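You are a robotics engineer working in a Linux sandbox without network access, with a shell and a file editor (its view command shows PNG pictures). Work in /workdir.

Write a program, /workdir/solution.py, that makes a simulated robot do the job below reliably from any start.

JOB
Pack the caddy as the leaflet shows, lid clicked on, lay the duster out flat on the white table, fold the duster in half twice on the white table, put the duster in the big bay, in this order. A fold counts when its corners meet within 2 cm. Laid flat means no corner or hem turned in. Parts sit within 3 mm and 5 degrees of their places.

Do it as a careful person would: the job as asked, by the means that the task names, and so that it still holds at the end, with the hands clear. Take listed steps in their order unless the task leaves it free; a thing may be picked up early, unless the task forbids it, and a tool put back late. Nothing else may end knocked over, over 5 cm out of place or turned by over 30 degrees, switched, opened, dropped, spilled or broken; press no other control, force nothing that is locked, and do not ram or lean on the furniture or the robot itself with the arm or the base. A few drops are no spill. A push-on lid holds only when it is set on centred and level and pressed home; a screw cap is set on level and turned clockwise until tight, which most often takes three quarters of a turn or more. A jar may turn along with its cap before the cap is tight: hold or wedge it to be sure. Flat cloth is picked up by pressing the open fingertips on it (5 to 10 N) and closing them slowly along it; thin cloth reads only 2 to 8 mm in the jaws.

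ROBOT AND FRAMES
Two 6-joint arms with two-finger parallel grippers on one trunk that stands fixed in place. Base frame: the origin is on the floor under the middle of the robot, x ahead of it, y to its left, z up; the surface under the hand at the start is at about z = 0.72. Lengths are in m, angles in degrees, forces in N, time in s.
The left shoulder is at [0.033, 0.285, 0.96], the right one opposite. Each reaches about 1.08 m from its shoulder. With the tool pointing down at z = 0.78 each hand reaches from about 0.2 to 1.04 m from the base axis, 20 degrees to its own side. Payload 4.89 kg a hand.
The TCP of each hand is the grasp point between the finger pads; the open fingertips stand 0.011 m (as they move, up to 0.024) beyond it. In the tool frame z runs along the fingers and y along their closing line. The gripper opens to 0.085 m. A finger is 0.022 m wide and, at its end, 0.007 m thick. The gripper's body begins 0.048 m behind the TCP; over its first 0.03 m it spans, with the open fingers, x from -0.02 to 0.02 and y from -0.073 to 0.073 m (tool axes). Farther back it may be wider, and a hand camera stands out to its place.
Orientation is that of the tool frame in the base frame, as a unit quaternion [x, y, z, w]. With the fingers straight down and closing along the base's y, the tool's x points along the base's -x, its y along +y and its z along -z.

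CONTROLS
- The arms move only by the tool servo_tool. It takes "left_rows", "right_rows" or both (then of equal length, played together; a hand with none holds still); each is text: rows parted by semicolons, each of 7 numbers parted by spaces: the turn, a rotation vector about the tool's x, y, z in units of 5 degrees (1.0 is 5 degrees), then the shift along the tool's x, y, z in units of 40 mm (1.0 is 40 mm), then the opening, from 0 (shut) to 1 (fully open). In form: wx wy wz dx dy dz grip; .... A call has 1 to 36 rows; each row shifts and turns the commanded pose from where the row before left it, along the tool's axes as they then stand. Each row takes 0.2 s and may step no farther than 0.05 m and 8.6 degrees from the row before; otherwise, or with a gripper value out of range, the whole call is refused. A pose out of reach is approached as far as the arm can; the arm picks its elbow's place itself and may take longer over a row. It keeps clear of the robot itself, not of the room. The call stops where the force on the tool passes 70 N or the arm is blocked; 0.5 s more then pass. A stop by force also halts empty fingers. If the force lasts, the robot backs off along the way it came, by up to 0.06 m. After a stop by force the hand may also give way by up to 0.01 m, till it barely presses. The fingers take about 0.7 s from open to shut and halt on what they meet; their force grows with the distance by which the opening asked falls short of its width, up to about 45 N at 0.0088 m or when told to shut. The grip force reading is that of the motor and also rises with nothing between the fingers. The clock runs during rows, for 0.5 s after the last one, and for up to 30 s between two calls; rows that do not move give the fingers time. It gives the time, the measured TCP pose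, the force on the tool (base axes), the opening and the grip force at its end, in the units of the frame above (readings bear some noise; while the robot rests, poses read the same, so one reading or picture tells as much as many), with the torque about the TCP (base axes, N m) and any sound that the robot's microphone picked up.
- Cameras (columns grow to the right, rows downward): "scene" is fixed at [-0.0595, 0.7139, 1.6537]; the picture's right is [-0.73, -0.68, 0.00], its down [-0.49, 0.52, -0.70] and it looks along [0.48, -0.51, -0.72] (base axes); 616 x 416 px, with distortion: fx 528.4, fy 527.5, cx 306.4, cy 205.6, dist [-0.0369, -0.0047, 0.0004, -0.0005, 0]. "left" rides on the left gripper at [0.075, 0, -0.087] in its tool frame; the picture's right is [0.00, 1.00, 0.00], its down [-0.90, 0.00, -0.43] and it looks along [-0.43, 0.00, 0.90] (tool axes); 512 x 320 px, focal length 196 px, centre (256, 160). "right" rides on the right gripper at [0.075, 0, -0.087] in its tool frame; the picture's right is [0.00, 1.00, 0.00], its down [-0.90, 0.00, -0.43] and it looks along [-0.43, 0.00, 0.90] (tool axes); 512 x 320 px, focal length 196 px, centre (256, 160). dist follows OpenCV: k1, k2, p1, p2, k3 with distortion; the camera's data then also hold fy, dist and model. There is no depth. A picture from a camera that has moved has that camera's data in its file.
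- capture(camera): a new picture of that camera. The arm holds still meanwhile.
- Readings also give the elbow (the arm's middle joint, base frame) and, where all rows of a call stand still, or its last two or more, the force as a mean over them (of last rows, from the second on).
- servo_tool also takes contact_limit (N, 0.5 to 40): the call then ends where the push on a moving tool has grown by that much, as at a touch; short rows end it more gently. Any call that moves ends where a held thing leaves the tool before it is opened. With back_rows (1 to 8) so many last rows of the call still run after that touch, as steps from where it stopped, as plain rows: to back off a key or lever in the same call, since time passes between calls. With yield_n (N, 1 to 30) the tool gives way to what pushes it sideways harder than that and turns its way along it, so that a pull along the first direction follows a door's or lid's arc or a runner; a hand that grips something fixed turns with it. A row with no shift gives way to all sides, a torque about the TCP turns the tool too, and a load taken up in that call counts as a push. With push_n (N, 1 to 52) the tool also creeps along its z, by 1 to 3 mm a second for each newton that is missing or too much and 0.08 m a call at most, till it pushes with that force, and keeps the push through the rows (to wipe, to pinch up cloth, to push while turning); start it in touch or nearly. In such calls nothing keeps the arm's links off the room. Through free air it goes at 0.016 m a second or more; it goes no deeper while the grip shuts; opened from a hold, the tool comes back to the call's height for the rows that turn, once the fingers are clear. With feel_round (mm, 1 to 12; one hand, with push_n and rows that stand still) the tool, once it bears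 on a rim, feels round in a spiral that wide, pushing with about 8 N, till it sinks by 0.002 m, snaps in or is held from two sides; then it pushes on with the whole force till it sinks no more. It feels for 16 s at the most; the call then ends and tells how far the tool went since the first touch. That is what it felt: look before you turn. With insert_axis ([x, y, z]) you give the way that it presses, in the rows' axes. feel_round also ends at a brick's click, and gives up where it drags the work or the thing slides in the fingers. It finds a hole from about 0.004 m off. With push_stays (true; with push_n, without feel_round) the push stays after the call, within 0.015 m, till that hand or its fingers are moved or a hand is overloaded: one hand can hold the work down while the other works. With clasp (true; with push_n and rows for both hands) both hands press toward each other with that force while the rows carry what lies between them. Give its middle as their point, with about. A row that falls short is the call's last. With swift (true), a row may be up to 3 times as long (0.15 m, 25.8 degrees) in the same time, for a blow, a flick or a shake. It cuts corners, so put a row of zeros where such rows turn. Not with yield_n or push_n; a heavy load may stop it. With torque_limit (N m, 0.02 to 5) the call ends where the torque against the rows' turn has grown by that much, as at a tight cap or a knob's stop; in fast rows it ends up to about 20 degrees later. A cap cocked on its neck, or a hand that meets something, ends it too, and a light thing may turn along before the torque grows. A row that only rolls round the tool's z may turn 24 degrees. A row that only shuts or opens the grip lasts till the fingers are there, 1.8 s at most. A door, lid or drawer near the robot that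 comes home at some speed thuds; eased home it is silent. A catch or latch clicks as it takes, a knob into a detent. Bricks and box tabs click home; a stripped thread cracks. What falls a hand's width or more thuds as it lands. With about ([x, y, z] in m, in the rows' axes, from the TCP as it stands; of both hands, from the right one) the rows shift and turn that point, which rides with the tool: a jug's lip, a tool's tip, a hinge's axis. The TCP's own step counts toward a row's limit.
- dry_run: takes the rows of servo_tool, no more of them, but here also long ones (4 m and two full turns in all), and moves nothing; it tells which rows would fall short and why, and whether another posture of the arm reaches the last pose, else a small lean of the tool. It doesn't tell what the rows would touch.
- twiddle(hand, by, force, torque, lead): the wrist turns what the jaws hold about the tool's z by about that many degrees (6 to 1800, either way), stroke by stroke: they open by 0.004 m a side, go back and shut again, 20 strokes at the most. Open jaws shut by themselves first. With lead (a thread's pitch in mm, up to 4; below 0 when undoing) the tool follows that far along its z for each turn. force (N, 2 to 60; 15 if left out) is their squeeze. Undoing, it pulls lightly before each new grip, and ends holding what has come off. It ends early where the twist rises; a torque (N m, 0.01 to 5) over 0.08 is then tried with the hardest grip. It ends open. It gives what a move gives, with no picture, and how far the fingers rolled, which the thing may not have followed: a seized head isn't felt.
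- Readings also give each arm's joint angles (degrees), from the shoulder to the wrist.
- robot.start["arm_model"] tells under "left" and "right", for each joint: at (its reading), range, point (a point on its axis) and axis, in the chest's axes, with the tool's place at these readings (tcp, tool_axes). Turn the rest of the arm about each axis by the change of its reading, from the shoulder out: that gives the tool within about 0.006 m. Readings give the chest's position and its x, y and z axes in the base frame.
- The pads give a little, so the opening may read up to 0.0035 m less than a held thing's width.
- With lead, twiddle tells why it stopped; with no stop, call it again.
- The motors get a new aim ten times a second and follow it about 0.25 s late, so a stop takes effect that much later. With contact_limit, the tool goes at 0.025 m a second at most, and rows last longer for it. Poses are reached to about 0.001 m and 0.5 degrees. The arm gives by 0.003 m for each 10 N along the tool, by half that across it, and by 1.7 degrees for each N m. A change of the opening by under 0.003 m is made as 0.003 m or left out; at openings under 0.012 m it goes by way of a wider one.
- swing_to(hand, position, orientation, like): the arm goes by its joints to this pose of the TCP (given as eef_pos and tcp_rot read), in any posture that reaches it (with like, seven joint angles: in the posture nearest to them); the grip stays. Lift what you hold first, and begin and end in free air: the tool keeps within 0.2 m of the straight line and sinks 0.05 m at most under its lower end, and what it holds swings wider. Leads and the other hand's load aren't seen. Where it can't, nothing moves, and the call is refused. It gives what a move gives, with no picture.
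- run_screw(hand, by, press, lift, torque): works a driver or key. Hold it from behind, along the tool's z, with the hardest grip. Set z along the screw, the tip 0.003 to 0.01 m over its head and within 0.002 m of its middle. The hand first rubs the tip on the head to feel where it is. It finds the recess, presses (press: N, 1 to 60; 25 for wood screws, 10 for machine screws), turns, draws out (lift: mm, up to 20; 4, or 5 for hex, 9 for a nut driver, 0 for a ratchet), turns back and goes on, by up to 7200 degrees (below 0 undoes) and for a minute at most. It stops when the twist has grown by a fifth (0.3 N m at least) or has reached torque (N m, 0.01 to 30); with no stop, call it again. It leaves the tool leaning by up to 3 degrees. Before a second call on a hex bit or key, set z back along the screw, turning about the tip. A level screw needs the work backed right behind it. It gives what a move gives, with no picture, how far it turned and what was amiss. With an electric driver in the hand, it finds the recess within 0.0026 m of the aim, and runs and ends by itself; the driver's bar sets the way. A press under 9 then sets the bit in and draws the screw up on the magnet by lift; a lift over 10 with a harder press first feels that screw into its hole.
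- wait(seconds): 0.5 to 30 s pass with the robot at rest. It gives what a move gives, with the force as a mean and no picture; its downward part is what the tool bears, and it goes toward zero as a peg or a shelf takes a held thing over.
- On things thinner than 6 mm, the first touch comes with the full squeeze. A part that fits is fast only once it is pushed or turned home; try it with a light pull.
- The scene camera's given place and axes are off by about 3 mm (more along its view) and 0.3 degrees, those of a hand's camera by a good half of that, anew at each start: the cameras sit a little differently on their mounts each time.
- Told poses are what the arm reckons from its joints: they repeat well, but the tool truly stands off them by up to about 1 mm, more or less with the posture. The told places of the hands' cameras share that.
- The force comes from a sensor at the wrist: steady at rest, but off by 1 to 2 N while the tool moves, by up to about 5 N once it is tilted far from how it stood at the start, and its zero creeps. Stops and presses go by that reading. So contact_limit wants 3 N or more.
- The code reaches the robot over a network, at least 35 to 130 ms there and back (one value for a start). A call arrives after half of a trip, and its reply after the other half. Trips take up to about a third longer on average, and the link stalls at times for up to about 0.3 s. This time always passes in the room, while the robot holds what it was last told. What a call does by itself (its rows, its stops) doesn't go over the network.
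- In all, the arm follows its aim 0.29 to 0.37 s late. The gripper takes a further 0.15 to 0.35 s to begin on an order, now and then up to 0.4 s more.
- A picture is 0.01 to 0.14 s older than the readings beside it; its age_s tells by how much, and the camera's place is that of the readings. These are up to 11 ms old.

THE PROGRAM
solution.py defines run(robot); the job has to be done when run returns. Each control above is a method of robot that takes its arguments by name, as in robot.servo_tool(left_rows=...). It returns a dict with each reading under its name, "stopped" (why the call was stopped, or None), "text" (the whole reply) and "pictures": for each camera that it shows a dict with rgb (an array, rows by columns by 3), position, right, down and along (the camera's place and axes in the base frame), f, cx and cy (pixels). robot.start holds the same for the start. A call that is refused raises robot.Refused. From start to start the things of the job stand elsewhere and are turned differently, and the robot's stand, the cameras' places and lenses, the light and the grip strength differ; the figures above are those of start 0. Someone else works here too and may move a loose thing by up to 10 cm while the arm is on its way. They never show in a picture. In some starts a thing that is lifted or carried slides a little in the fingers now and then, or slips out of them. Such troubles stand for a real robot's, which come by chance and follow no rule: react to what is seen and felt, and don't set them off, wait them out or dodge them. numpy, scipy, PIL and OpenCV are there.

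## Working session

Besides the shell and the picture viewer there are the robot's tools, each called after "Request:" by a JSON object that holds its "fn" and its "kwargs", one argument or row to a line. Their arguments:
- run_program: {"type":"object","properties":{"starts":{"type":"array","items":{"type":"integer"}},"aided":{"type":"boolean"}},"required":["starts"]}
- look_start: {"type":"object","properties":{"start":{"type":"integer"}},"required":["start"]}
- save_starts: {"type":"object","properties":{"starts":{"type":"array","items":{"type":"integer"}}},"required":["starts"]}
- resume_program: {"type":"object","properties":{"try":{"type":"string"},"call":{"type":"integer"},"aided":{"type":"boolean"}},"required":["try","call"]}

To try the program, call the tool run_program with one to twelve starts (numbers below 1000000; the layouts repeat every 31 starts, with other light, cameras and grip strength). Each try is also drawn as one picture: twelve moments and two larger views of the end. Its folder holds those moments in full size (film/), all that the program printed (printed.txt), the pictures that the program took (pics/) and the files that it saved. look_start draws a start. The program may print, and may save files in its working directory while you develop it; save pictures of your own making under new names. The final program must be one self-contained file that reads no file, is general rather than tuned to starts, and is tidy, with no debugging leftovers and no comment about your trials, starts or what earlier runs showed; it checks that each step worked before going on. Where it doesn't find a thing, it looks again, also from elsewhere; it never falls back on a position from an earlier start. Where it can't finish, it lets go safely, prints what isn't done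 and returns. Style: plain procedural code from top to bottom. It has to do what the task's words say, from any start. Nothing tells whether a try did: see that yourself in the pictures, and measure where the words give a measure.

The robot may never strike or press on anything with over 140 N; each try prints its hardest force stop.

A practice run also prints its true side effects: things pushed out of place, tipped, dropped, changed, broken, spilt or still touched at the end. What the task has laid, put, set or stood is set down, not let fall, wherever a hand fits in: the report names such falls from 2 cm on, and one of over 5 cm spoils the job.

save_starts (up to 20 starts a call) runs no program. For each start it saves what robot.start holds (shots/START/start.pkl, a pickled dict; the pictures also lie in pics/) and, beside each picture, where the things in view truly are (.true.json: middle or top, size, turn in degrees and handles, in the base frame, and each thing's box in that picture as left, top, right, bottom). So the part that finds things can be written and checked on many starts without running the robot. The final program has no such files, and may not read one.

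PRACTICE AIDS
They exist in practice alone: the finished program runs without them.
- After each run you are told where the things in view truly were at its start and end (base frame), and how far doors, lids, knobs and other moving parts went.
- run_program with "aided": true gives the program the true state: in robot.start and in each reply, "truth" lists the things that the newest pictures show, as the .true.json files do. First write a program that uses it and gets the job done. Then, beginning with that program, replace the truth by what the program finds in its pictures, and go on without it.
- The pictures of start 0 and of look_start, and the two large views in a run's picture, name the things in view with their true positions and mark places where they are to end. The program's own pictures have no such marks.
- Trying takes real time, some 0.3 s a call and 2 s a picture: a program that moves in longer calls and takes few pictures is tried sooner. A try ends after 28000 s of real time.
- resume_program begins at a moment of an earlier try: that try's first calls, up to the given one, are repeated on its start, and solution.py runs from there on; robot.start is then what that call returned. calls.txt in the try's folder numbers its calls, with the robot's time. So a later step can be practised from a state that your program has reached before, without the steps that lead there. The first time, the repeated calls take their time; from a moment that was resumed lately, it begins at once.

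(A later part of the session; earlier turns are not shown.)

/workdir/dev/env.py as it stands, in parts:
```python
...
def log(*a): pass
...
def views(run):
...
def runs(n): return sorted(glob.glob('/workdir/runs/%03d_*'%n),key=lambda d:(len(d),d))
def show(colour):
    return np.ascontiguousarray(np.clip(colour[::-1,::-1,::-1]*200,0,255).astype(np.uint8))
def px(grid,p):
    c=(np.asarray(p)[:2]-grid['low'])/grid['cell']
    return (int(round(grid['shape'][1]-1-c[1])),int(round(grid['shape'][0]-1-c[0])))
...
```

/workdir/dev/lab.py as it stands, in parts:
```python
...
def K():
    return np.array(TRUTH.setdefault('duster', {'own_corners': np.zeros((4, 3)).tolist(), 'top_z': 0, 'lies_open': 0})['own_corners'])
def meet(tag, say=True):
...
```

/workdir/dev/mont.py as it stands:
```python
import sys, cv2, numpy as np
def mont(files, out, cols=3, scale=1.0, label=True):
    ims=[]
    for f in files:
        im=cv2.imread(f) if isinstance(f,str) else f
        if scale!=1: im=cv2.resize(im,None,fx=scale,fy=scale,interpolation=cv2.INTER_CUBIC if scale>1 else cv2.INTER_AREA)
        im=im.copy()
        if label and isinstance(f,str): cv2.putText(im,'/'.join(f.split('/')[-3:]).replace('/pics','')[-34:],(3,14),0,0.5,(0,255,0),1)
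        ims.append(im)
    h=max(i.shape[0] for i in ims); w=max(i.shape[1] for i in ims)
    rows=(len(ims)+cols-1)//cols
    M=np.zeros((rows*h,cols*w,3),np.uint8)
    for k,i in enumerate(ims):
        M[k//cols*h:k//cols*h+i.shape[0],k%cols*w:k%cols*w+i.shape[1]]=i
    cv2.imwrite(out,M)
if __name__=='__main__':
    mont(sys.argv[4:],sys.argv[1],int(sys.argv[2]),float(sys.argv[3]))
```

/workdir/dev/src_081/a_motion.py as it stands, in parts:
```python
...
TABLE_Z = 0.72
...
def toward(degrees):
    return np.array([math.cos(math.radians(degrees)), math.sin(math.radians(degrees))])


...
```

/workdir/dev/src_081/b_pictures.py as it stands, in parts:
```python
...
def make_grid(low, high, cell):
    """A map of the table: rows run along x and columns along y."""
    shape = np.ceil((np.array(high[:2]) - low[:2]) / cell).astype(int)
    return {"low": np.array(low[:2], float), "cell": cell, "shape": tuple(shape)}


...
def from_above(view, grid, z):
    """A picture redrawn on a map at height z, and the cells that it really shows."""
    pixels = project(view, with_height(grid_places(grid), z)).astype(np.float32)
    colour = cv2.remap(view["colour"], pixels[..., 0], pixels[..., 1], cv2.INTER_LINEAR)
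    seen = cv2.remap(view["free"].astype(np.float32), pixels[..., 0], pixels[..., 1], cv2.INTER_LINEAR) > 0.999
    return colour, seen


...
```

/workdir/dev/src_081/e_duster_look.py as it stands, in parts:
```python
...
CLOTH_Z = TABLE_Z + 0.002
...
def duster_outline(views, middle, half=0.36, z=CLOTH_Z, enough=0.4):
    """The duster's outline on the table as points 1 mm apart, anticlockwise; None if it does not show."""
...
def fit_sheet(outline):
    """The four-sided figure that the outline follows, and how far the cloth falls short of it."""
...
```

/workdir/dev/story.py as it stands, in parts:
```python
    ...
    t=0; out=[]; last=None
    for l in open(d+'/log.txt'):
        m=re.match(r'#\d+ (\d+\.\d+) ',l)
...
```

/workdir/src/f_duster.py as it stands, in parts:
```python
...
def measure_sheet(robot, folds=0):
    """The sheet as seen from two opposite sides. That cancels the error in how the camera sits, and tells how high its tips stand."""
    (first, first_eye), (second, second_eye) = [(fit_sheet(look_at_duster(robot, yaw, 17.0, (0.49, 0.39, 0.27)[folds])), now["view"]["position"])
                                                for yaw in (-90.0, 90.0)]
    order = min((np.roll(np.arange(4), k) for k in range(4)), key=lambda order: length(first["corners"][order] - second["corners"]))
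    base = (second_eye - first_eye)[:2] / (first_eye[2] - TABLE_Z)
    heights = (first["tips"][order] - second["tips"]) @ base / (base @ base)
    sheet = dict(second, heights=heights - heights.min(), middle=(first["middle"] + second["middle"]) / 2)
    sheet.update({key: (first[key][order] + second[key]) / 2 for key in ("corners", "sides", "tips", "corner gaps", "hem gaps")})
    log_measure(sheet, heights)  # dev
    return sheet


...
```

View /workdir/view/a.png

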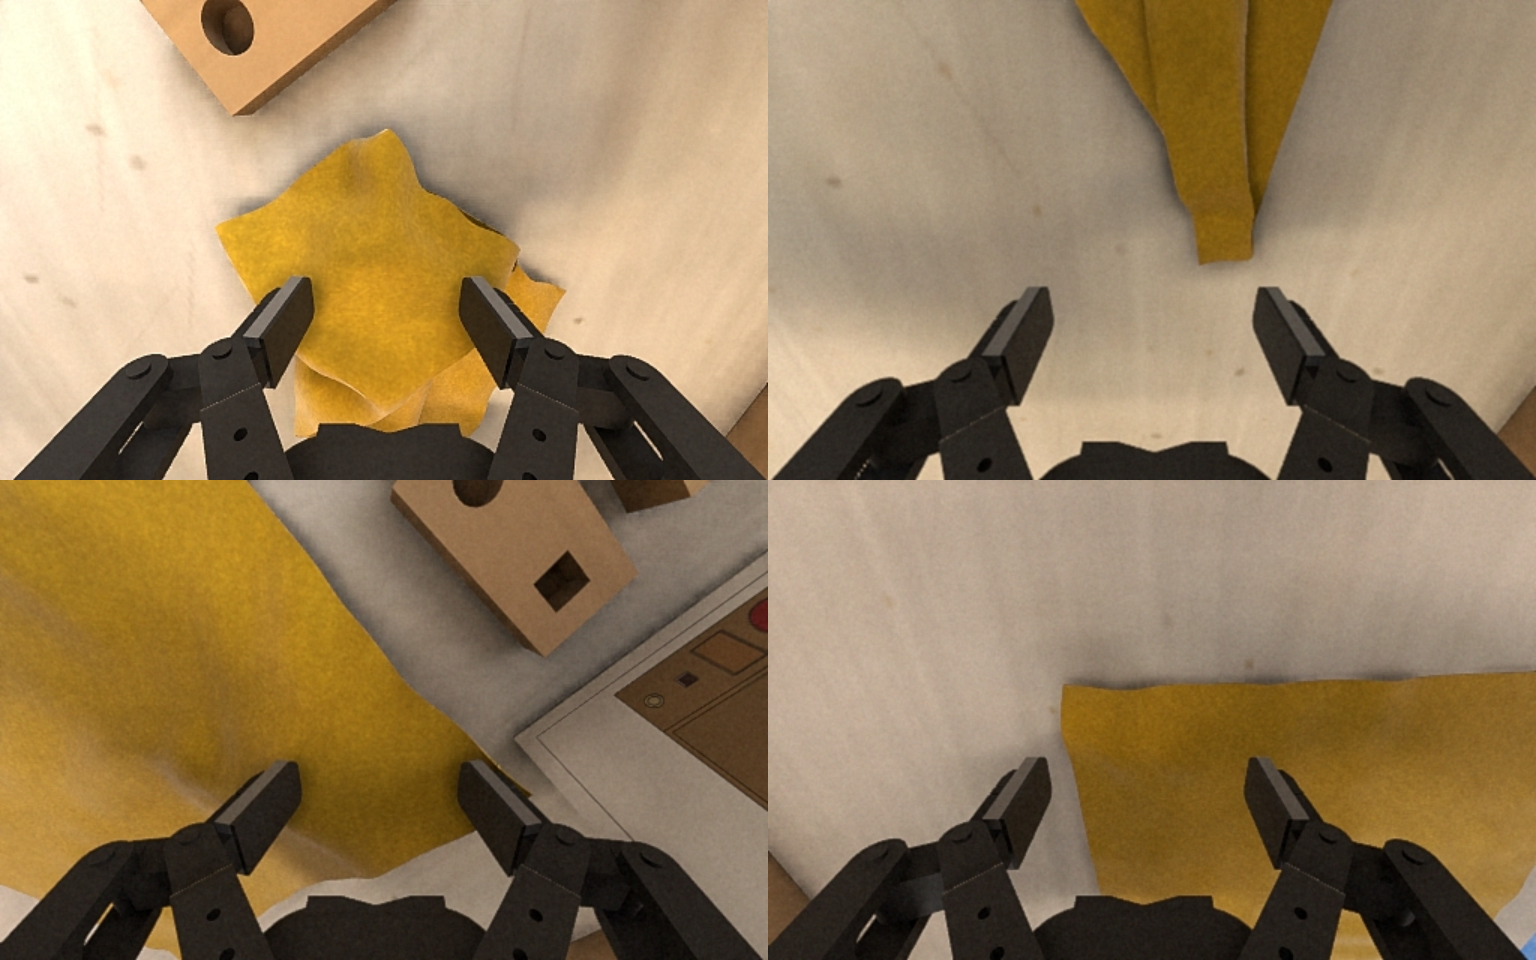

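```bash
cd /workdir/dev; cat > t2.py <<'E'
from env import *
import re
ims=[]
for s in (479,480,482,485,478):
    d='/workdir/runs/082_start%d'%s; V=views(d); last=None; L=open(d+'/log.txt').read().split('\n')
    for i,l in enumerate(L):
        m=re.match(r'#\d+ capture (\d+)',l)
        if m: last=int(m.group(1))
        if l.startswith('TROUBLE the corners did not meet in fold 1'):
            v=V[last]; k=np.array(v['truth']['duster']['own_corners']); c=k[:,:2].mean(0)+[0.08,0]
            g=make_grid(c-[0.13,0.2],c+[0.13,0.2],0.0008); im=show(from_above(v,g,CLOTH_Z)[0])
            for q in k: cv2.circle(im,px(g,q),3,(0,0,255),-1)
            cv2.putText(im,'%d #%d'%(s,last),(3,14),0,0.5,(0,255,0),1); ims.append(im)
mont(ims,'/workdir/view/a.png',3)
E
python3 t2.py
```

```text
(no output)
```

View /workdir/view/a.png

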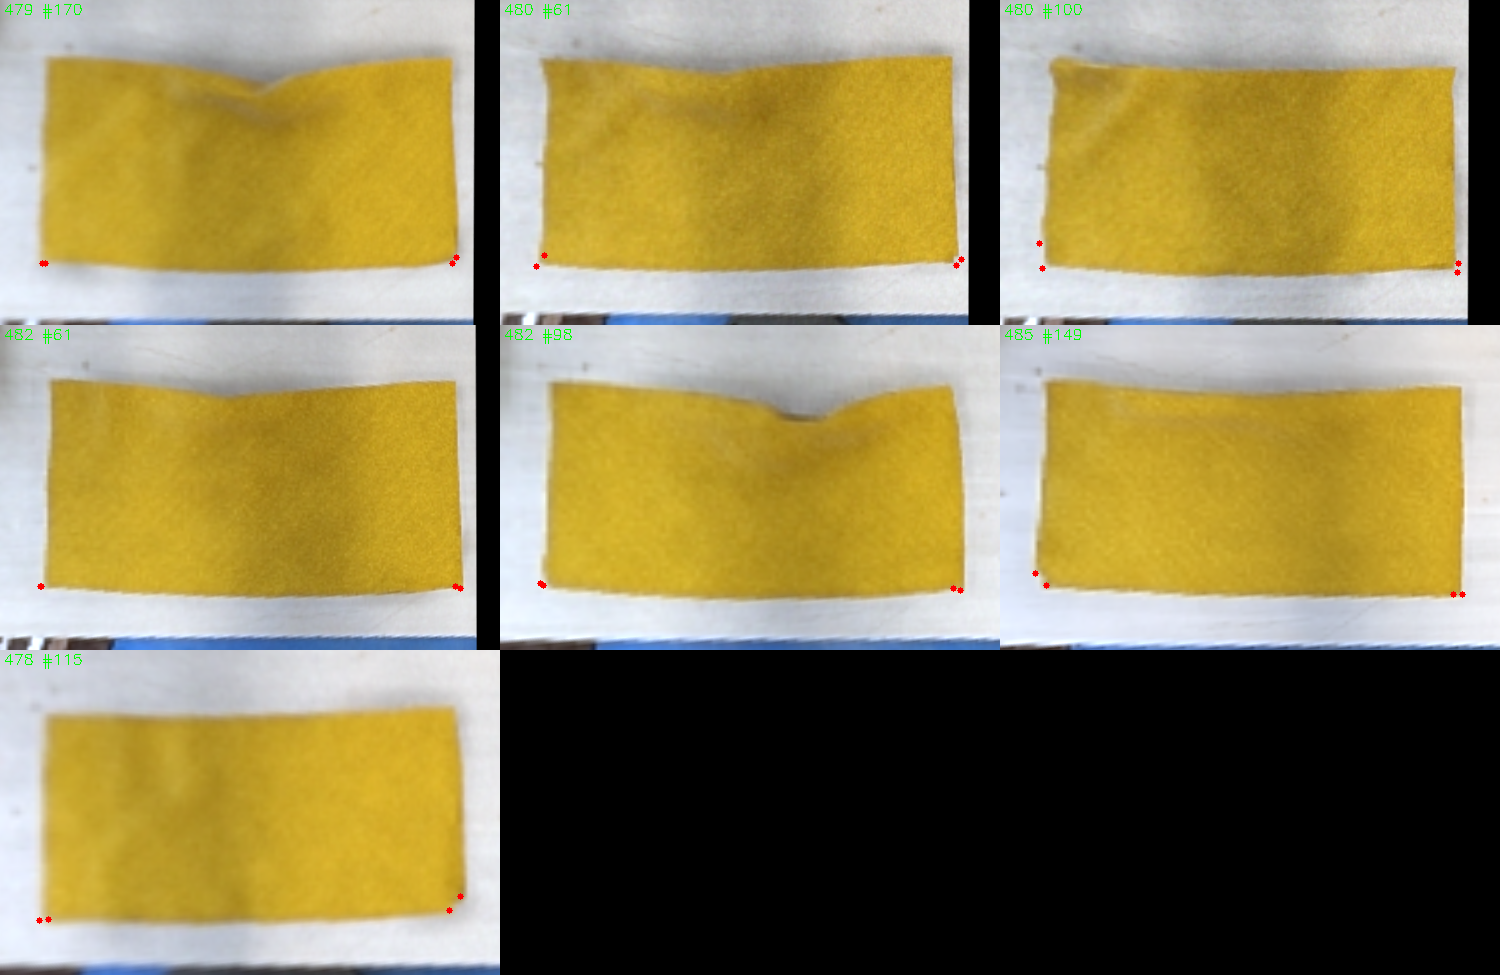

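```bash
cd /workdir; for d in runs/082_* runs/081_*; do grep -B3 "^LANDED" $d/log.txt | grep "^SHEET2" | sed "s/^/${d:5:3}${d: -3} /" | sed -E 's/SHEET2.* h / h /' | cut -c1-150; done; grep -E "^(SAY|SHEET2|MEET|UNCURL|HALVES)" runs/082_start479/log.txt | sed -n 1,40p | sed -E 's/SHEET2.* h /SHEET2 h /' | cut -c1-150
```

```text
082470  h [12.0, 5.0, 6.0, 18.0] true [1.0, 5.0, 4.0, 1.0] [[161.0, 164.0], [-0.0, 163.0], [-2.0, -0.0], [163.0, -3.0]]
082474  h [-0.0, -1.0, 5.0, 8.0] true [13.0, 2.0, 1.0, 13.0] [[158.0, 159.0], [0.0, 163.0], [-4.0, -2.0], [156.0, -9.0]]
082475  h [18.0, 7.0, 6.0, 20.0] true [1.0, 1.0, 1.0, 1.0] [[163.0, 158.0], [-6.0, 159.0], [-2.0, 2.0], [160.0, -5.0]]
082477  h [12.0, -0.0, -4.0, 19.0] true [1.0, 1.0, 1.0, 1.0] [[164.0, 159.0], [-4.0, 164.0], [-3.0, -2.0], [156.0, -11.0]]
082477  h [16.0, 15.0, -0.0, 4.0] true [0.0, 0.0, 0.0, 5.0] [[158.0, -7.0], [150.0, 163.0], [-21.0, 160.0], [-3.0, -3.0]]
082478  h [1.0, -7.0, 6.0, 3.0] true [20.0, 20.0, 2.0, 20.0] [[161.0, 159.0], [-7.0, 164.0], [-2.0, 1.0], [157.0, -8.0]]
082479  h [10.0, 12.0, -0.0, 1.0] true [22.0, 22.0, 22.0, 2.0] [[154.0, -12.0], [148.0, 155.0], [-13.0, 152.0], [-2.0, -2.0]]
082480  h [-3.0, -4.0, 1.0, 15.0] true [9.0, 1.0, 1.0, 9.0] [[158.0, 162.0], [6.0, 160.0], [2.0, -0.0], [155.0, -5.0]]
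082482  h [1.0, -8.0, 1.0, 4.0] true [1.0, 14.0, 14.0, 1.0] [[162.0, 163.0], [2.0, 158.0], [-3.0, -1.0], [160.0, -5.0]]
082483  h [4.0, 5.0, -9.0, -1.0] true [2.0, 2.0, 2.0, 2.0] [[161.0, -5.0], [157.0, 165.0], [-10.0, 162.0], [-1.0, -1.0]]
082484  h [-3.0, -2.0, -24.0, 10.0] true [16.0, 16.0, 7.0, 1.0] [[179.0, 141.0], [13.0, 148.0], [-9.0, -1.0], [161.0, -9.0]]
082484  h [-3.0, 2.0, -8.0, 6.0] true [23.0, 4.0, 4.0, 1.0] [[159.0, -6.0], [156.0, 144.0], [-10.0, 144.0], [-1.0, -0.0]]
082485  h [10.0, -2.0, 8.0, 7.0] true [6.0, 6.0, 1.0, 11.0] [[161.0, 162.0], [-5.0, 163.0], [1.0, -0.0], [161.0, -6.0]]
082485  h [5.0, 2.0, 2.0, 8.0] true [9.0, 9.0, 3.0, 9.0] [[162.0, 156.0], [-3.0, 158.0], [-2.0, -0.0], [163.0, -13.0]]
082486  h [7.0, 5.0, 3.0, 16.0] true [10.0, 2.0, 2.0, 10.0] [[154.0, 166.0], [0.0, 164.0], [-0.0, -0.0], [155.0, 0.0]]
082486  h [11.0, 2.0, 7.0, 13.0] true [18.0, 18.0, 6.0, 18.0] [[154.0, 158.0], [-9.0, 159.0], [-1.0, 0.0], [157.0, -9.0]]
081435  h [12.0, 10.0, -3.0, 0.0] true [13.0, 13.0, 13.0, 2.0] [[160.0, -6.0], [153.0, 165.0], [-11.0, 159.0], [-3.0, 1.0]]
081436  h [-2.0, -0.0, -7.0, 0.0] true [11.0, 11.0, 11.0, 1.0] [[164.0, -8.0], [161.0, 161.0], [-3.0, 161.0], [-2.0, -0.0]]
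081437  h [13.0, 12.0, 3.0, 7.0] true [1.0, 12.0, 2.0, 1.0] [[161.0, -3.0], [157.0, 162.0], [2.0, 157.0], [-2.0, 1.0]]
081440  h [7.0, 3.0, -11.0, 4.0] true [2.0, 21.0, 20.0, 1.0] [[161.0, -3.0], [156.0, 166.0], [-1.0, 159.0], [-10.0, -1.0]]
081441  h [13.0, -1.0, -5.0, 11.0] true [1.0, 2.0, 2.0, 1.0] [[158.0, 164.0], [4.0, 161.0], [-8.0, -4.0], [161.0, -6.0]]
081442  h [-6.0, -2.0, -6.0, 5.0] true [10.0, 1.0, 1.0, 10.0] [[159.0, 154.0], [10.0, 164.0], [1.0, 1.0], [153.0, -16.0]]
081447  h [11.0, 11.0, -5.0, -5.0] true [1.0, 4.0, 4.0, 1.0] [[158.0, -5.0], [165.0, 155.0], [5.0, 150.0], [-5.0, -1.0]]
081450  h [5.0, -7.0, 5.0, 3.0] true [1.0, 11.0, 11.0, 8.0] [[164.0, 164.0], [2.0, 161.0], [-2.0, -2.0], [165.0, -4.0]]
081462  h [6.0, 5.0, 1.0, 12.0] true [4.0, 4.0, 3.0, 4.0] [[144.0, 156.0], [-18.0, 158.0], [-1.0, -2.0], [143.0, -13.0]]
081464  h [-1.0, -8.0, 5.0, 5.0] true [29.0, 29.0, 13.0, 29.0] [[144.0, 139.0], [-20.0, 144.0], [1.0, -2.0], [141.0, -30.0]]
SHEET2 h [-3.0, -1.0, 5.0, 2.0] true [5.0, 10.0, 9.0, 8.0] [[3.0, 0.0], [-21.0, 13.0], [6.0, -4.0], [-0.0, 2.0]]
UNCURL 1 3 z 10 17 out 14 aside 1 aim 16 top 0.737
SHEET2 h [-0.0, 3.0, 5.0, 2.0] true [5.0, 17.0, 9.0, 8.0] [[3.0, 1.0], [-9.0, 2.0], [5.0, -3.0], [-0.0, 3.0]]
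MEET flat [316, 319, 329, 330, 457, 458] z[5, 8, 9, 17] 0.98 0.737
HALVES pinch (-139 -165 6) (137 -162 17) (-144 163 8) (148 162 9)
HALVES undone (-166 -164 6) (145 -156 17) (-172 163 7) (141 164 10)
SHEET2 h [-1.0, 4.0, 4.0, 2.0] true [6.0, 17.0, 10.0, 7.0] [[1.0, 3.0], [-12.0, 3.0], [0.0, 2.0], [-1.0, 1.0]]
HALVES pinch (-137 -165 6) (142 -160 17) (-145 162 8) (145 163 9)
HALVES hang (-9 -163 25) (23 -160 34) (-11 164 21) (1 162 23)
HALVES land (-146 -166 8) (-147 -167 1) (-151 163 7) (-149 163 1)
HALVES end (-190 -166 8) (-191 -167 1) (-195 163 7) (-194 163 1)
SHEET2 h [-1.0, -1.0, -5.0, -0.0] true [7.0, 1.0, 8.0, 1.0] [[2.0, 2.0], [2.0, 2.0], [-160.0, -4.0], [-158.0, 0.0]]
MEET fold1 [6, 7, 329, 329, 330, 330] z[8, 7, 1, 1] 0.51 0.73
SHEET2 h [5.0, -1.0, 1.0, 3.0] true [1.0, 7.0, 1.0, 6.0] [[1.0, -11.0], [-27.0, 140.0], [3.0, 158.0], [-1.0, -5.0]]
SHEET2 h [-1.0, -2.0, 3.0, 5.0] true [6.0, -10.0, 1.0, 7.0] [[2.0, -3.0], [-20.0, 153.0], [-16.0, 158.0], [-2.0, -1.0]]
SHEET2 h [-3.0, -3.0, 2.0, 3.0] true [2.0, -14.0, 1.0, 7.0] [[-2.0, -2.0], [-2.0, 157.0], [-8.0, 158.0], [-1.0, 0.0]]
SAY pull   (391 -103 22) (716 -88 7) (717 -89 1) (386 -109 1) top 0.744 spread 332 866.0
SAY land   (717 -95 21) (718 -88 12) (718 -90 1) (684 -105 35) top 0.755 spread 50 874.1
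SAY left   (722 -91 2) (719 -87 1) (718 -90 1) (710 -100 23) top 0.743 spread 27 878.2
SAY smooth (720 -90 2) (718 -86 1) (716 -89 1) (709 -99 22) top 0.742 spread 26 888.8
SHEET2 h [10.0, 12.0, -0.0, 1.0] true [22.0, 22.0, 22.0, 2.0] [[154.0, -12.0], [148.0, 155.0], [-13.0, 152.0], [-2.0, -2.0]]
MEET fold2 [4, 4, 5, 24, 25, 26] z[2, 1, 1, 22] 0.25 0.742
SAY edge   (388 -154 2) (387 -157 1) (390 -156 -2) (403 -154 23) top 0.743 spread 28 918.4
SHEET2 h [1.0, 4.0, 8.0, -3.0] true [1.0, 23.0, 23.0, 23.0] [[0.0, -0.0], [-110.0, 111.0], [-213.0, -20.0], [-88.0, -123.0]]
SAY ready  (388 -154 2) (387 -157 1) (390 -156 -2) (403 -154 23) top 0.743 spread 28 940.6
SAY under  (395 -154 25) (395 -157 24) (397 -156 21) (412 -154 31) top 0.751 spread 19 943.0
SAY scoop  (393 -153 30) (394 -156 28) (397 -156 22) (394 -157 30) top 0.75 spread 9 947.2
SAY hang   (760 99 288) (759 98 287) (759 99 281) (758 96 287) top 1.008 spread 7 955.3
SAY land   (578 281 43) (577 280 42) (581 277 37) (576 279 44) top 0.764 spread 9 961.9
SAY off    (570 291 9) (568 291 7) (571 288 7) (575 281 26) top 0.746 spread 23 965.9
SAY pat    (569 293 8) (568 293 7) (570 290 7) (575 282 26) top 0.746 spread 23 974.1
MEET bay [1, 3, 4, 21, 22, 23] z[8, 7, 7, 26] 0.25 0.746
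MEET trouble [1, 3, 4, 21, 22, 23] z[8, 7, 7, 26] 0.25 0.746
SHEET2 h [-1.0, 1.0, -0.0, -5.0] true [6.0, 1.0, 5.0, 1.0] [[0.0, 3.0], [3.0, -4.0], [2.0, 2.0], [4.0, 0.0]]
MEET flat [325, 327, 328, 330, 461, 465] z[5, 1, 6, 1] 0.98 0.729
HALVES pinch (-143 -162 1) (148 -164 6) (-139 165 3) (150 165 1)
HALVES hang (5 -158 32) (9 -162 26) (-3 165 25) (2 160 27)
HALVES land (-147 -162 1) (-142 -165 1) (-147 166 9) (-147 164 7)
HALVES end (-192 -162 1) (-187 -165 1) (-192 166 9) (-192 164 7)
SHEET2 h [1.0, 1.0, 6.0, -3.0] true [9.0, 1.0, 1.0, 7.0] [[4.0, -1.0], [5.0, 4.0], [-145.0, -7.0], [-160.0, 3.0]]
```

```bash
cd /workdir/dev; cat > t2.py <<'E'
import glob,re,numpy as np
R=[]
for d in sorted(glob.glob('/workdir/runs/08[012]_*')):
    try: L=open(d+'/log.txt').read().split('\n')
    except: continue
    prev=None
    for l in L:
        if l.startswith('SHEET2') and float(l.split()[1])>0.9:
            m=re.match(r'SHEET2 (\S+) (\[.*?\]) (\[.*?\]) h (\[.*?\]) true (\[.*?\]) (\[\[.*\]\])',l)
            g,h,t,o=[np.array(eval(m.group(i))) for i in (3,4,5,6)]
            prev=(g,h,t,o)
            for i in range(4): R.append((g[i]*1000,(h-h.min())[i],t[i],np.linalg.norm(o[i])))
        if l.startswith('MEET flat') and prev: print(d[14:17],d[-3:],'gap',np.round(prev[0]*1000,1),'h',prev[1]-prev[1].min(),'true',prev[2]) if prev[2].max()>10 else None
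R=np.array(R); print(len(R))
for lo,hi in ((0,3),(3,4),(4,5),(5,6),(6,7),(7,8),(8,9.5),(9.5,30)):
    for a,b in ((0,5),(5,9.5),(9.5,99)):
        s=R[(R[:,0]>=lo)&(R[:,0]<hi)&(R[:,1]>=a)&(R[:,1]<b)]
        if len(s): print('gap',lo,hi,'h',a,b,'n',len(s),'true',np.percentile(s[:,2],[10,50,90]).round(), '>=12:',(s[:,2]>=12).sum())
E
python3 t2.py; grep -h "^UNCURL" ../runs/08[012]_*/log.txt | cut -c1-90
```

```text
081 435 gap [4.6 4.2 0.9 4.8] h [6. 1. 8. 0.] true [10.  6. 13.  1.]
081 435 gap [2.7 4.5 2.3 1.3] h [ 5.  0. 12.  7.] true [ 6.  1. 15.  8.]
081 437 gap [3.8 5.  4.4 4.2] h [0. 7. 2. 8.] true [ 1. 11.  7. 14.]
081 441 gap [8.9 2.2 1.7 5.7] h [6. 0. 5. 1.] true [12.  1.  9.  5.]
081 450 gap [ 3.2  5.5  0.6 10.4] h [2. 0. 2. 6.] true [ 6.  1. 10. 17.]
082 470 gap [1.8 4.3 1.6 2.9] h [3. 3. 8. 0.] true [ 3.  1. 11.  1.]
082 475 gap [3.8 8.1 0.6 5.2] h [3. 5. 8. 0.] true [ 2.  4. 13.  1.]
082 477 gap [5.8 3.7 1.  3.1] h [0. 2. 1. 1.] true [ 4.  7.  4. 11.]
082 478 gap [8.3 5.9 7.3 5. ] h [1. 0. 8. 0.] true [ 1.  6. 11.  9.]
082 479 gap [7.  4.  2.3 5.3] h [0. 3. 5. 2.] true [ 5. 17.  9.  8.]
082 480 gap [3.5 1.1 0.8 4.2] h [0. 7. 6. 2.] true [ 1. 11. 10.  1.]
082 480 gap [5.1 4.  1.4 1. ] h [0. 2. 5. 5.] true [ 1.  4. 11. 11.]
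082 482 gap [4.7 8.8 0.9 1.9] h [0. 1. 6. 8.] true [ 1.  1.  8. 13.]
082 482 gap [8.1 2.8 2.3 1.1] h [6. 0. 3. 4.] true [ 1.  1.  5. 14.]
082 483 gap [2.  1.2 1.7 7.3] h [7. 4. 6. 0.] true [10. 11. 12.  3.]
082 483 gap [7.2 1.1 2.2 2.5] h [0. 2. 7. 6.] true [ 1.  6. 15. 14.]
082 484 gap [4.1 2.4 1.  5.9] h [8. 1. 6. 0.] true [14.  3.  4.  1.]
082 485 gap [8.1 0.9 2.1 6.8] h [2. 5. 3. 0.] true [ 2. 11.  4.  1.]
340
gap 0 3 h 0 5 n 44 true [1. 4. 9.] >=12: 2
gap 0 3 h 5 9.5 n 66 true [ 4.  9. 13.] >=12: 10
gap 0 3 h 9.5 99 n 11 true [ 9. 14. 16.] >=12: 8
gap 3 4 h 0 5 n 19 true [1. 3. 7.] >=12: 0
gap 3 4 h 5 9.5 n 4 true [ 5.  8. 10.] >=12: 0
gap 3 4 h 9.5 99 n 1 true [17. 17. 17.] >=12: 1
gap 4 5 h 0 5 n 32 true [1. 1. 6.] >=12: 1
gap 4 5 h 5 9.5 n 9 true [ 4.  9. 14.] >=12: 2
gap 4 5 h 9.5 99 n 3 true [2. 8. 9.] >=12: 0
gap 5 6 h 0 5 n 50 true [1. 1. 6.] >=12: 1
gap 5 6 h 5 9.5 n 8 true [ 2.  8. 10.] >=12: 0
gap 6 7 h 0 5 n 21 true [1. 1. 6.] >=12: 0
gap 6 7 h 5 9.5 n 5 true [1. 1. 8.] >=12: 0
gap 6 7 h 9.5 99 n 1 true [23. 23. 23.] >=12: 1
gap 7 8 h 0 5 n 25 true [1. 1. 2.] >=12: 0
gap 7 8 h 5 9.5 n 4 true [ 9. 14. 21.] >=12: 2
gap 7 8 h 9.5 99 n 2 true [19. 20. 21.] >=12: 2
gap 8 9.5 h 0 5 n 11 true [1. 1. 2.] >=12: 0
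gap 8 9.5 h 5 9.5 n 8 true [ 1.  2. 12.] >=12: 2
gap 8 9.5 h 9.5 99 n 1 true [7. 7. 7.] >=12: 0
gap 9.5 30 h 0 5 n 9 true [ 2. 10. 14.] >=12: 4
gap 9.5 30 h 5 9.5 n 5 true [ 1. 12. 17.] >=12: 3
gap 9.5 30 h 9.5 99 n 1 true [1. 1. 1.] >=12: 0
UNCURL 0 1 z 16 15 out 4 aside 1 aim 6 top 0.735
UNCURL 0 1 z 15 14 out 2 aside 1 aim 5 top 0.734
UNCURL 0 1 z 12 6 out 6 aside -2 aim 3 top 0.73
UNCURL 0 0 z 1 1 out 4 aside -3 aim 12 top 0.736
UNCURL 0 0 z 12 1 out 7 aside 4 aim 8 top 0.73
UNCURL 1 3 z 1 1 out 1 aside 0 aim -1 top 0.729
UNCURL 0 0 z 7 6 out 7 aside 1 aim 6 top 0.734
UNCURL 0 1 z 17 9 out 6 aside -1 aim 11 top 0.731
UNCURL 0 1 z 9 9 out 2 aside -1 aim 7 top 0.731
UNCURL 0 1 z 16 4 out 7 aside 4 aim 5 top 0.731
UNCURL 0 3 z 19 13 out 9 aside 0 aim 10 top 0.733
UNCURL 0 3 z 13 11 out 4 aside -2 aim 6 top 0.731
UNCURL 0 3 z 20 8 out -3 aside -11 aim 9 top 0.737
UNCURL 0 1 z 8 4 out 4 aside 0 aim 5 top 0.729
UNCURL 1 1 z 1 1 out 6 aside 3 aim 2 top 0.735
UNCURL 0 1 z 21 12 out -6 aside 0 aim 12 top 0.734
UNCURL 0 2 z 13 8 out 7 aside -1 aim 5 top 0.734
UNCURL 0 0 z 10 2 out 5 aside 1 aim 5 top 0.734
UNCURL 1 3 z 10 17 out 14 aside 1 aim 16 top 0.737
UNCURL 1 0 z 2 1 out 5 aside 3 aim 0 top 0.743
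UNCURL 0 3 z 23 9 out 16 aside 5 aim 14 top 0.732
UNCURL 1 1 z 3 6 out 31 aside 2 aim -2 top 0.735
UNCURL 0 1 z 13 10 out 4 aside -4 aim 5 top 0.73
UNCURL 0 2 z 10 6 out 4 aside 2 aim 7 top 0.73
UNCURL 1 0 z 1 1 out 6 aside 1 aim -1 top 0.732
UNCURL 0 3 z 9 4 out 6 aside -3 aim 5 top 0.731
```

```bash
cd /workdir; for d in runs/082_start484 runs/082_start486 runs/081_*; do echo == $d; grep -E "^(LANDED|CHECK 2|MEET fold2|MEET bay|SAY smooth|SAY ear)" $d/log.txt | cut -c1-150; done; grep -n "rest_pose" src/*.py | cut -c1-170; grep -h "^SPOT" runs/08[012]_*/log.txt | cut -c1-100 | head -30
```

```text
== runs/082_start484
SAY smooth (791 2 1) (790 3 1) (791 1 8) (793 -2 8) top 0.753 spread 9 707.9
SAY ear    (796 -1 1) (795 -1 1) (805 -22 16) (798 -6 7) top 0.738 spread 28 742.4
LANDED 0.019 0.1552
SAY smooth (775 -6 23) (776 -24 4) (784 -2 1) (783 -1 1) top 0.743 spread 26 1317.0
LANDED 0.0048 0.1716
== runs/082_start486
SAY smooth (742 -11 1) (739 -12 2) (741 -9 2) (730 -8 10) top 0.736 spread 15 587.8
LANDED 0.0042 0.168
CHECK 2 [-0.001, 0.002, 0.0024, 0.0036] [0.0022, 0.0013, 0.0041, 0.0007] [0.0014, 0.0007, 0.0015, 0.0005]
MEET fold2 [2, 3, 4, 13, 14, 15] z[1, 2, 2, 10] 0.27 0.736
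MEET bay [1, 5, 6, 11, 14, 14] z[7, 7, 7, 14] 0.26 0.74
SAY smooth (729 -23 18) (737 -15 6) (737 -19 2) (740 -18 1) top 0.738 spread 21 1226.8
LANDED 0.0064 0.1702
== runs/081_start435
SAY earlytw (663 -63 2) (615 -71 48) (597 -72 72) (662 -62 1) top 0.792 spread 97 586.5
LANDED 0.0044 0.1653
CHECK 2 [0.0007, 0.0021, 0.003, 0.0075] [0.003, 0.0015, 0.003, 0.0045] [0.0006, 0.0021, 0.001, 0.0019]
MEET fold2 [2, 5, 7, 12, 13, 14] z[2, 2, 13, 1] 0.27 0.753
MEET bay [3, 6, 6, 10, 10, 11] z[7, 8, 17, 7] 0.25 0.745
== runs/081_start436
SAY earlytw (666 -57 2) (663 -58 1) (593 -71 77) (606 -64 64) top 0.797 spread 106 711.5
LANDED 0.0041 0.1659
CHECK 2 [0.0005, 0.0031, 0.0056, 0.0065] [0.0039, 0.0011, 0.0015, 0.0038] [0.0006, 0.0019, 0.0012, 0.0012]
MEET fold2 [3, 4, 11, 12, 12, 13] z[1, 1, 11, 13] 0.26 0.752
MEET bay [1, 1, 11, 12, 12, 12] z[8, 7, 19, 19] 0.26 0.756
== runs/081_start437
SAY earlytw (656 5 74) (736 9 1) (737 10 2) (678 1 61) top 0.794 spread 108 656.1
LANDED 0.0026 0.1639
CHECK 2 [-0.0032, -0.0023, -0.0006, 0.0053] [0.0023, 0.0024, 0.0016, 0.002] [0.0009, 0.0021, 0.0016, 0.0013]
MEET fold2 [2, 8, 8, 11, 11, 12] z[12, 1, 2, 2] 0.26 0.754
MEET bay [4, 7, 9, 19, 21, 21] z[27, 6, 24, 25] 0.25 0.747
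== runs/081_start438
== runs/081_start440
SAY earlytw (664 -45 73) (735 -34 1) (734 -34 2) (659 -39 63) top 0.793 spread 102 686.3
LANDED 0.0058 0.1678
CHECK 2 [-0.0019, 0.0048, 0.009, 0.01] [0.002, 0.0014, 0.0008, 0.0069] [0.0006, 0.0022, 0.0024, 0.0019]
MEET fold2 [2, 6, 19, 20, 20, 21] z[20, 1, 2, 21] 0.26 0.757
MEET bay [2, 5, 12, 13, 13, 13] z[19, 7, 7, 20] 0.26 0.746
== runs/081_start441
SAY earlytw (778 -14 5) (732 -27 58) (722 -23 72) (777 -14 1) top 0.793 spread 90 818.4
LANDED 0.0131 0.1622
CHECK 2 [-0.0032, 0.002, 0.006, 0.0115] [0.0014, 0.0008, 0.0105, 0.0022] [0.002, 0.0015, 0.0012, 0.0006]
MEET fold2 [2, 4, 5, 5, 6, 7] z[1, 2, 5, 1] 0.27 0.752
MEET bay [2, 3, 4, 4, 5, 5] z[8, 8, 9, 7] 0.27 0.74
== runs/081_start442
SAY earlytw (648 35 63) (699 23 1) (711 21 1) (636 33 57) top 0.79 spread 94 1008.9
LANDED 0.0016 0.1656
CHECK 2 [0.0004, 0.0015, 0.0033, 0.0059] [0.002, 0.0014, 0.0026, 0.0029] [0.0016, 0.0008, 0.0015, 0.0006]
MEET fold2 [2, 7, 8, 11, 17, 18] z[1, 1, 1, 10] 0.26 0.749
MEET bay [4, 4, 6, 11, 12, 14] z[7, 7, 7, 16] 0.27 0.752
== runs/081_start447
SAY earlytw (609 -80 1) (604 -78 1) (563 -98 59) (574 -91 55) top 0.793 spread 76 682.1
LANDED 0.0144 0.1607
CHECK 2 [-0.0031, 0.0013, 0.0107, 0.0116] [0.0028, 0.0022, 0.0005, 0.0071] [0.0009, 0.002, 0.0035, 0.001]
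MEET fold2 [6, 7, 12, 12, 14, 17] z[1, 1, 4, 1] 0.25 0.753
MEET bay [6, 10, 11, 11, 13, 14] z[8, 7, 11, 7] 0.26 0.757
== runs/081_start450
SAY earlytw (694 -140 77) (708 -139 71) (770 -133 8) (770 -136 1) top 0.797 spread 108 1001.4
LANDED 0.0035 0.1668
CHECK 2 [0.0002, 0.0013, 0.0067, 0.0071] [0.0009, 0.0012, 0.003, 0.0024] [0.0016, 0.001, 0.0011, 0.0006]
MEET fold2 [3, 6, 6, 7, 11, 12] z[13, 11, 8, 1] 0.26 0.733
MEET bay [5, 8, 9, 23, 27, 27] z[30, 30, 23, 6] 0.27 0.75
== runs/081_start458
== runs/081_start462
SAY earlytw (648 41 61) (637 38 51) (710 42 1) (705 43 6) top 0.789 spread 89 672.5
LANDED 0.003 0.1663
CHECK 2 [-0.0014, -0.0008, 0.0053, 0.0058] [0.0028, 0.0016, 0.0046, 0.0025] [0.0018, 0.002, 0.0011, 0.0007]
MEET fold2 [4, 4, 6, 22, 25, 26] z[3, 4, 1, 2] 0.25 0.771
MEET bay [4, 5, 5, 30, 31, 34] z[9, 10, 7, 7] 0.26 0.742
== runs/081_start464
SAY earlytw (730 -39 1) (633 -63 63) (659 -41 78) (729 -37 1) top 0.798 spread 118 743.1
LANDED 0.0032 0.1638
CHECK 2 [0.0003, 0.0012, 0.0029, 0.0054] [0.001, 0.0014, 0.0013, 0.0028] [0.0015, 0.0008, 0.0011, 0.0007]
MEET fold2 [2, 12, 12, 36, 41, 41] z[1, 29, 13, 1] 0.26 0.749
MEET bay [4, 18, 19, 29, 34, 36] z[7, 24, 26, 9] 0.25 0.752
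src/a_motion.py:147:def rest_pose(hand):
src/d_packing.py:64:               "right": [at_height(where("right"), max(1.0, where("right")[2])), rest_pose("right")]}, rest=1, opening=FULL_OPEN)
src/f_duster.py:242:            {hand: leaned_to_reach(hand, at_height(poses[hand], 0.92)) if hand in poses else rest_pose(hand) for hand in HANDS},
src/f_duster.py:243:            {hand: raised(poses[hand], 0.05) if hand in poses else rest_pose(hand) for hand in HANDS}]
src/f_duster.py:250:        route = [station.get(hand, rest_pose(hand)) for station in stations]
src/f_duster.py:317:        move(robot, {hand: leaned_to_reach(hand, shifted(where(hand), way)) if hand in holding else rest_pose(hand) for hand in HANDS}, speed=0.15)
src/f_duster.py:330:    routes = {other: viewpoint(hand, spot, height, yaw, slant) if other == hand else rest_pose(other) for other in HANDS}
src/h_run.py:30:    move(robot, {hand: [leaned_to_reach(hand, at_height(where(hand), max(0.95, where(hand)[2]))), rest_pose(hand)] for hand in HANDS})
SPOT -0.0062 [0.5708, -0.1429] [-0.0962, -0.1329] (84, 88)
SPOT -0.0095 [0.5675, -0.1364] [-0.0995, -0.1264] (84, 88)
SPOT -0.0018 [0.7252, -0.0806] [-0.0918, -0.2206] (84, 88)
SPOT -0.0016 [0.7254, -0.0668] [-0.0916, -0.1568] (84, 88)
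SPOT -0.0068 [0.7202, -0.1281] [-0.0968, -0.1681] (84, 88)
SPOT -0.0023 [0.7747, -0.1076] [-0.0923, -0.1476] (84, 88)
SPOT -0.0087 [0.6683, -0.0516] [-0.0987, -0.1416] (84, 88)
SPOT -0.0086 [0.5184, -0.2053] [-0.0986, -0.1453] (84, 88)
SPOT -0.0093 [0.7177, -0.2163] [-0.0993, -0.2063] (84, 88)
SPOT -0.0058 [0.7252, -0.2707] [-0.0918, -0.2107] (84, 88)
SPOT -0.0059 [0.6711, -0.0409] [-0.0959, -0.1809] (84, 88)
SPOT -0.0075 [0.7195, -0.1261] [-0.0975, -0.1161] (84, 88)
SPOT -0.0021 [0.6749, -0.1821] [-0.0921, -0.1721] (84, 88)
SPOT -0.0061 [0.5709, -0.1442] [-0.0961, -0.1342] (84, 88)
SPOT -0.0045 [0.5725, -0.1432] [-0.0945, -0.1332] (84, 88)
SPOT -0.005 [0.672, -0.0001] [-0.095, -0.1401] (84, 88)
SPOT -0.0091 [0.5179, -0.1968] [-0.0991, -0.1368] (84, 88)
SPOT -0.0061 [0.6249, -0.1874] [-0.0921, -0.1274] (84, 88)
SPOT -0.006 [0.621, -0.1318] [-0.096, -0.1218] (84, 88)
SPOT -0.007 [0.72, -0.0764] [-0.097, -0.1164] (84, 88)
SPOT -0.0072 [0.6698, -0.1446] [-0.0972, -0.1346] (84, 88)
SPOT -0.008 [0.769, -0.0916] [-0.098, -0.1316] (84, 88)
SPOT -0.0049 [0.7221, -0.0646] [-0.0949, -0.1546] (84, 88)
SPOT -0.0036 [0.7234, -0.11] [-0.0936, -0.15] (84, 88)
```

```bash
cd /workdir/dev; grep -n "def viewpoint" -A16 ../src/*.py | cut -d- -f3- ; cat > t2.py <<'E'
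from env import *
import re
ims=[]
for d in runs(82):
    L=open(d+'/log.txt').read().split('\n'); V=None; last=None; meas=[]
    for i,l in enumerate(L):
        m=re.match(r'#\d+ capture (\d+)',l)
        if m: last=int(m.group(1))
        if l.startswith('SAY smooth'):
            V=V or views(d); v=V[last]; k=np.array(v['truth']['duster']['own_corners'])
            sh=[fit_sheet(duster_outline([w],k[:,:2].mean(0)-0.08,0.3)) for w in V[last+1:last+3]]
            out=toward(45); corner=np.mean([s['corners'][np.argmax(s['corners']@out)] for s in sh],0)
            o=duster_outline([v],corner,0.06)
            eye=v['position']; ray=(corner-eye[:2])/(eye[2]-TABLE_Z)
            tip=o[np.argmax(o@out)]+0.002*out
            ray=(tip-eye[:2])/(eye[2]-TABLE_Z)
            short,z=np.linalg.solve(np.column_stack([-out,ray]),tip-corner)
            top=k[np.argmax(k[:,2])]
            print(d[-3:],last,'ray',ray.round(2),'est',np.round([short*1000,z*1000]),'true z',round(top[2]*1000-720),'off',np.round((top[:2]-corner)*1000))
            im=np.ascontiguousarray(v['rgb'][...,::-1]); cv2.putText(im,'%s z%d'%(d[-3:],round(top[2]*1000-720)),(3,14),0,0.5,(0,255,0),1); ims.append(im[:260,60:452])
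mont(ims,'/workdir/view/a.png',4)
E
python3 t2.py
```

```text
../src/b_pictures.py:107:def viewpoint(hand, target, height, yaw=0.0, slant=0.0):
    """A pose from which the camera, this high over the target, has it in the picture's clear upper part."""
    ahead = toward(yaw)
    for back in np.arange(0.0, 0.5, 0.03):
        away = unit(np.array(target[:2]) - now["shoulder"][hand][:2])
        camera = np.append(target[:2] - ahead * height * math.tan(math.radians(slant)) - away * back, TABLE_Z + height)
        sight = np.array(target[:2]) - camera[:2]
        p = pose(camera, 0.0, yaw, unit(sight) * math.degrees(math.atan2(length(sight), height)) - 10 * ahead)
        p[:3] = camera - axes(p) @ CAMERA_ON_TOOL
        if arm_stretch(hand, p)[0] < 0.8:
            break
    return p
470 71 ray [ 0.21 -0.17] est [2. 4.] true z 5 off [-5. -1.]
474 120 ray [ 0.2  -0.19] est [ 3. -4.] true z 13 off [-16.  -3.]
475 84 ray [ 0.22 -0.17] est [0. 3.] true z 9 off [-8. -2.]
477 72 ray [ 0.25 -0.16] est [-0.  1.] true z 3 off [-11.  -3.]
477 128 ray [ 0.24 -0.18] est [ 3. 11.] true z 9 off [-6. -5.]
478 152 ray [0.14 0.89] est [21. 30.] true z 20 off [-11.  -4.]
479 111 ray [ 0.19 -0.14] est [  4. -14.] true z 22 off [-13. -11.]
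480 142 ray [0.21 0.77] est [-5. -3.] true z 9 off [2. 1.]
482 140 ray [0.23 0.82] est [ 5. 10.] true z 14 off [-4. -6.]
483 74 ray [ 0.21 -0.17] est [-1. -0.] true z 10 off [-5. -2.]
484 92 ray [ 0.2  -0.15] est [  3. -22.] true z 8 off [-6. -0.]
484 172 ray [0.13 0.89] est [13. 22.] true z 23 off [-9. -5.]
485 68 ray [ 0.19 -0.17] est [-1.  8.] true z 11 off [-1. -1.]
485 191 ray [0.22 0.77] est [7. 9.] true z 9 off [-11.  -5.]
486 72 ray [0.16 0.81] est [6. 6.] true z 10 off [-12.   1.]
486 149 ray [0.14 0.83] est [ 7. 11.] true z 18 off [-9. -8.]
```

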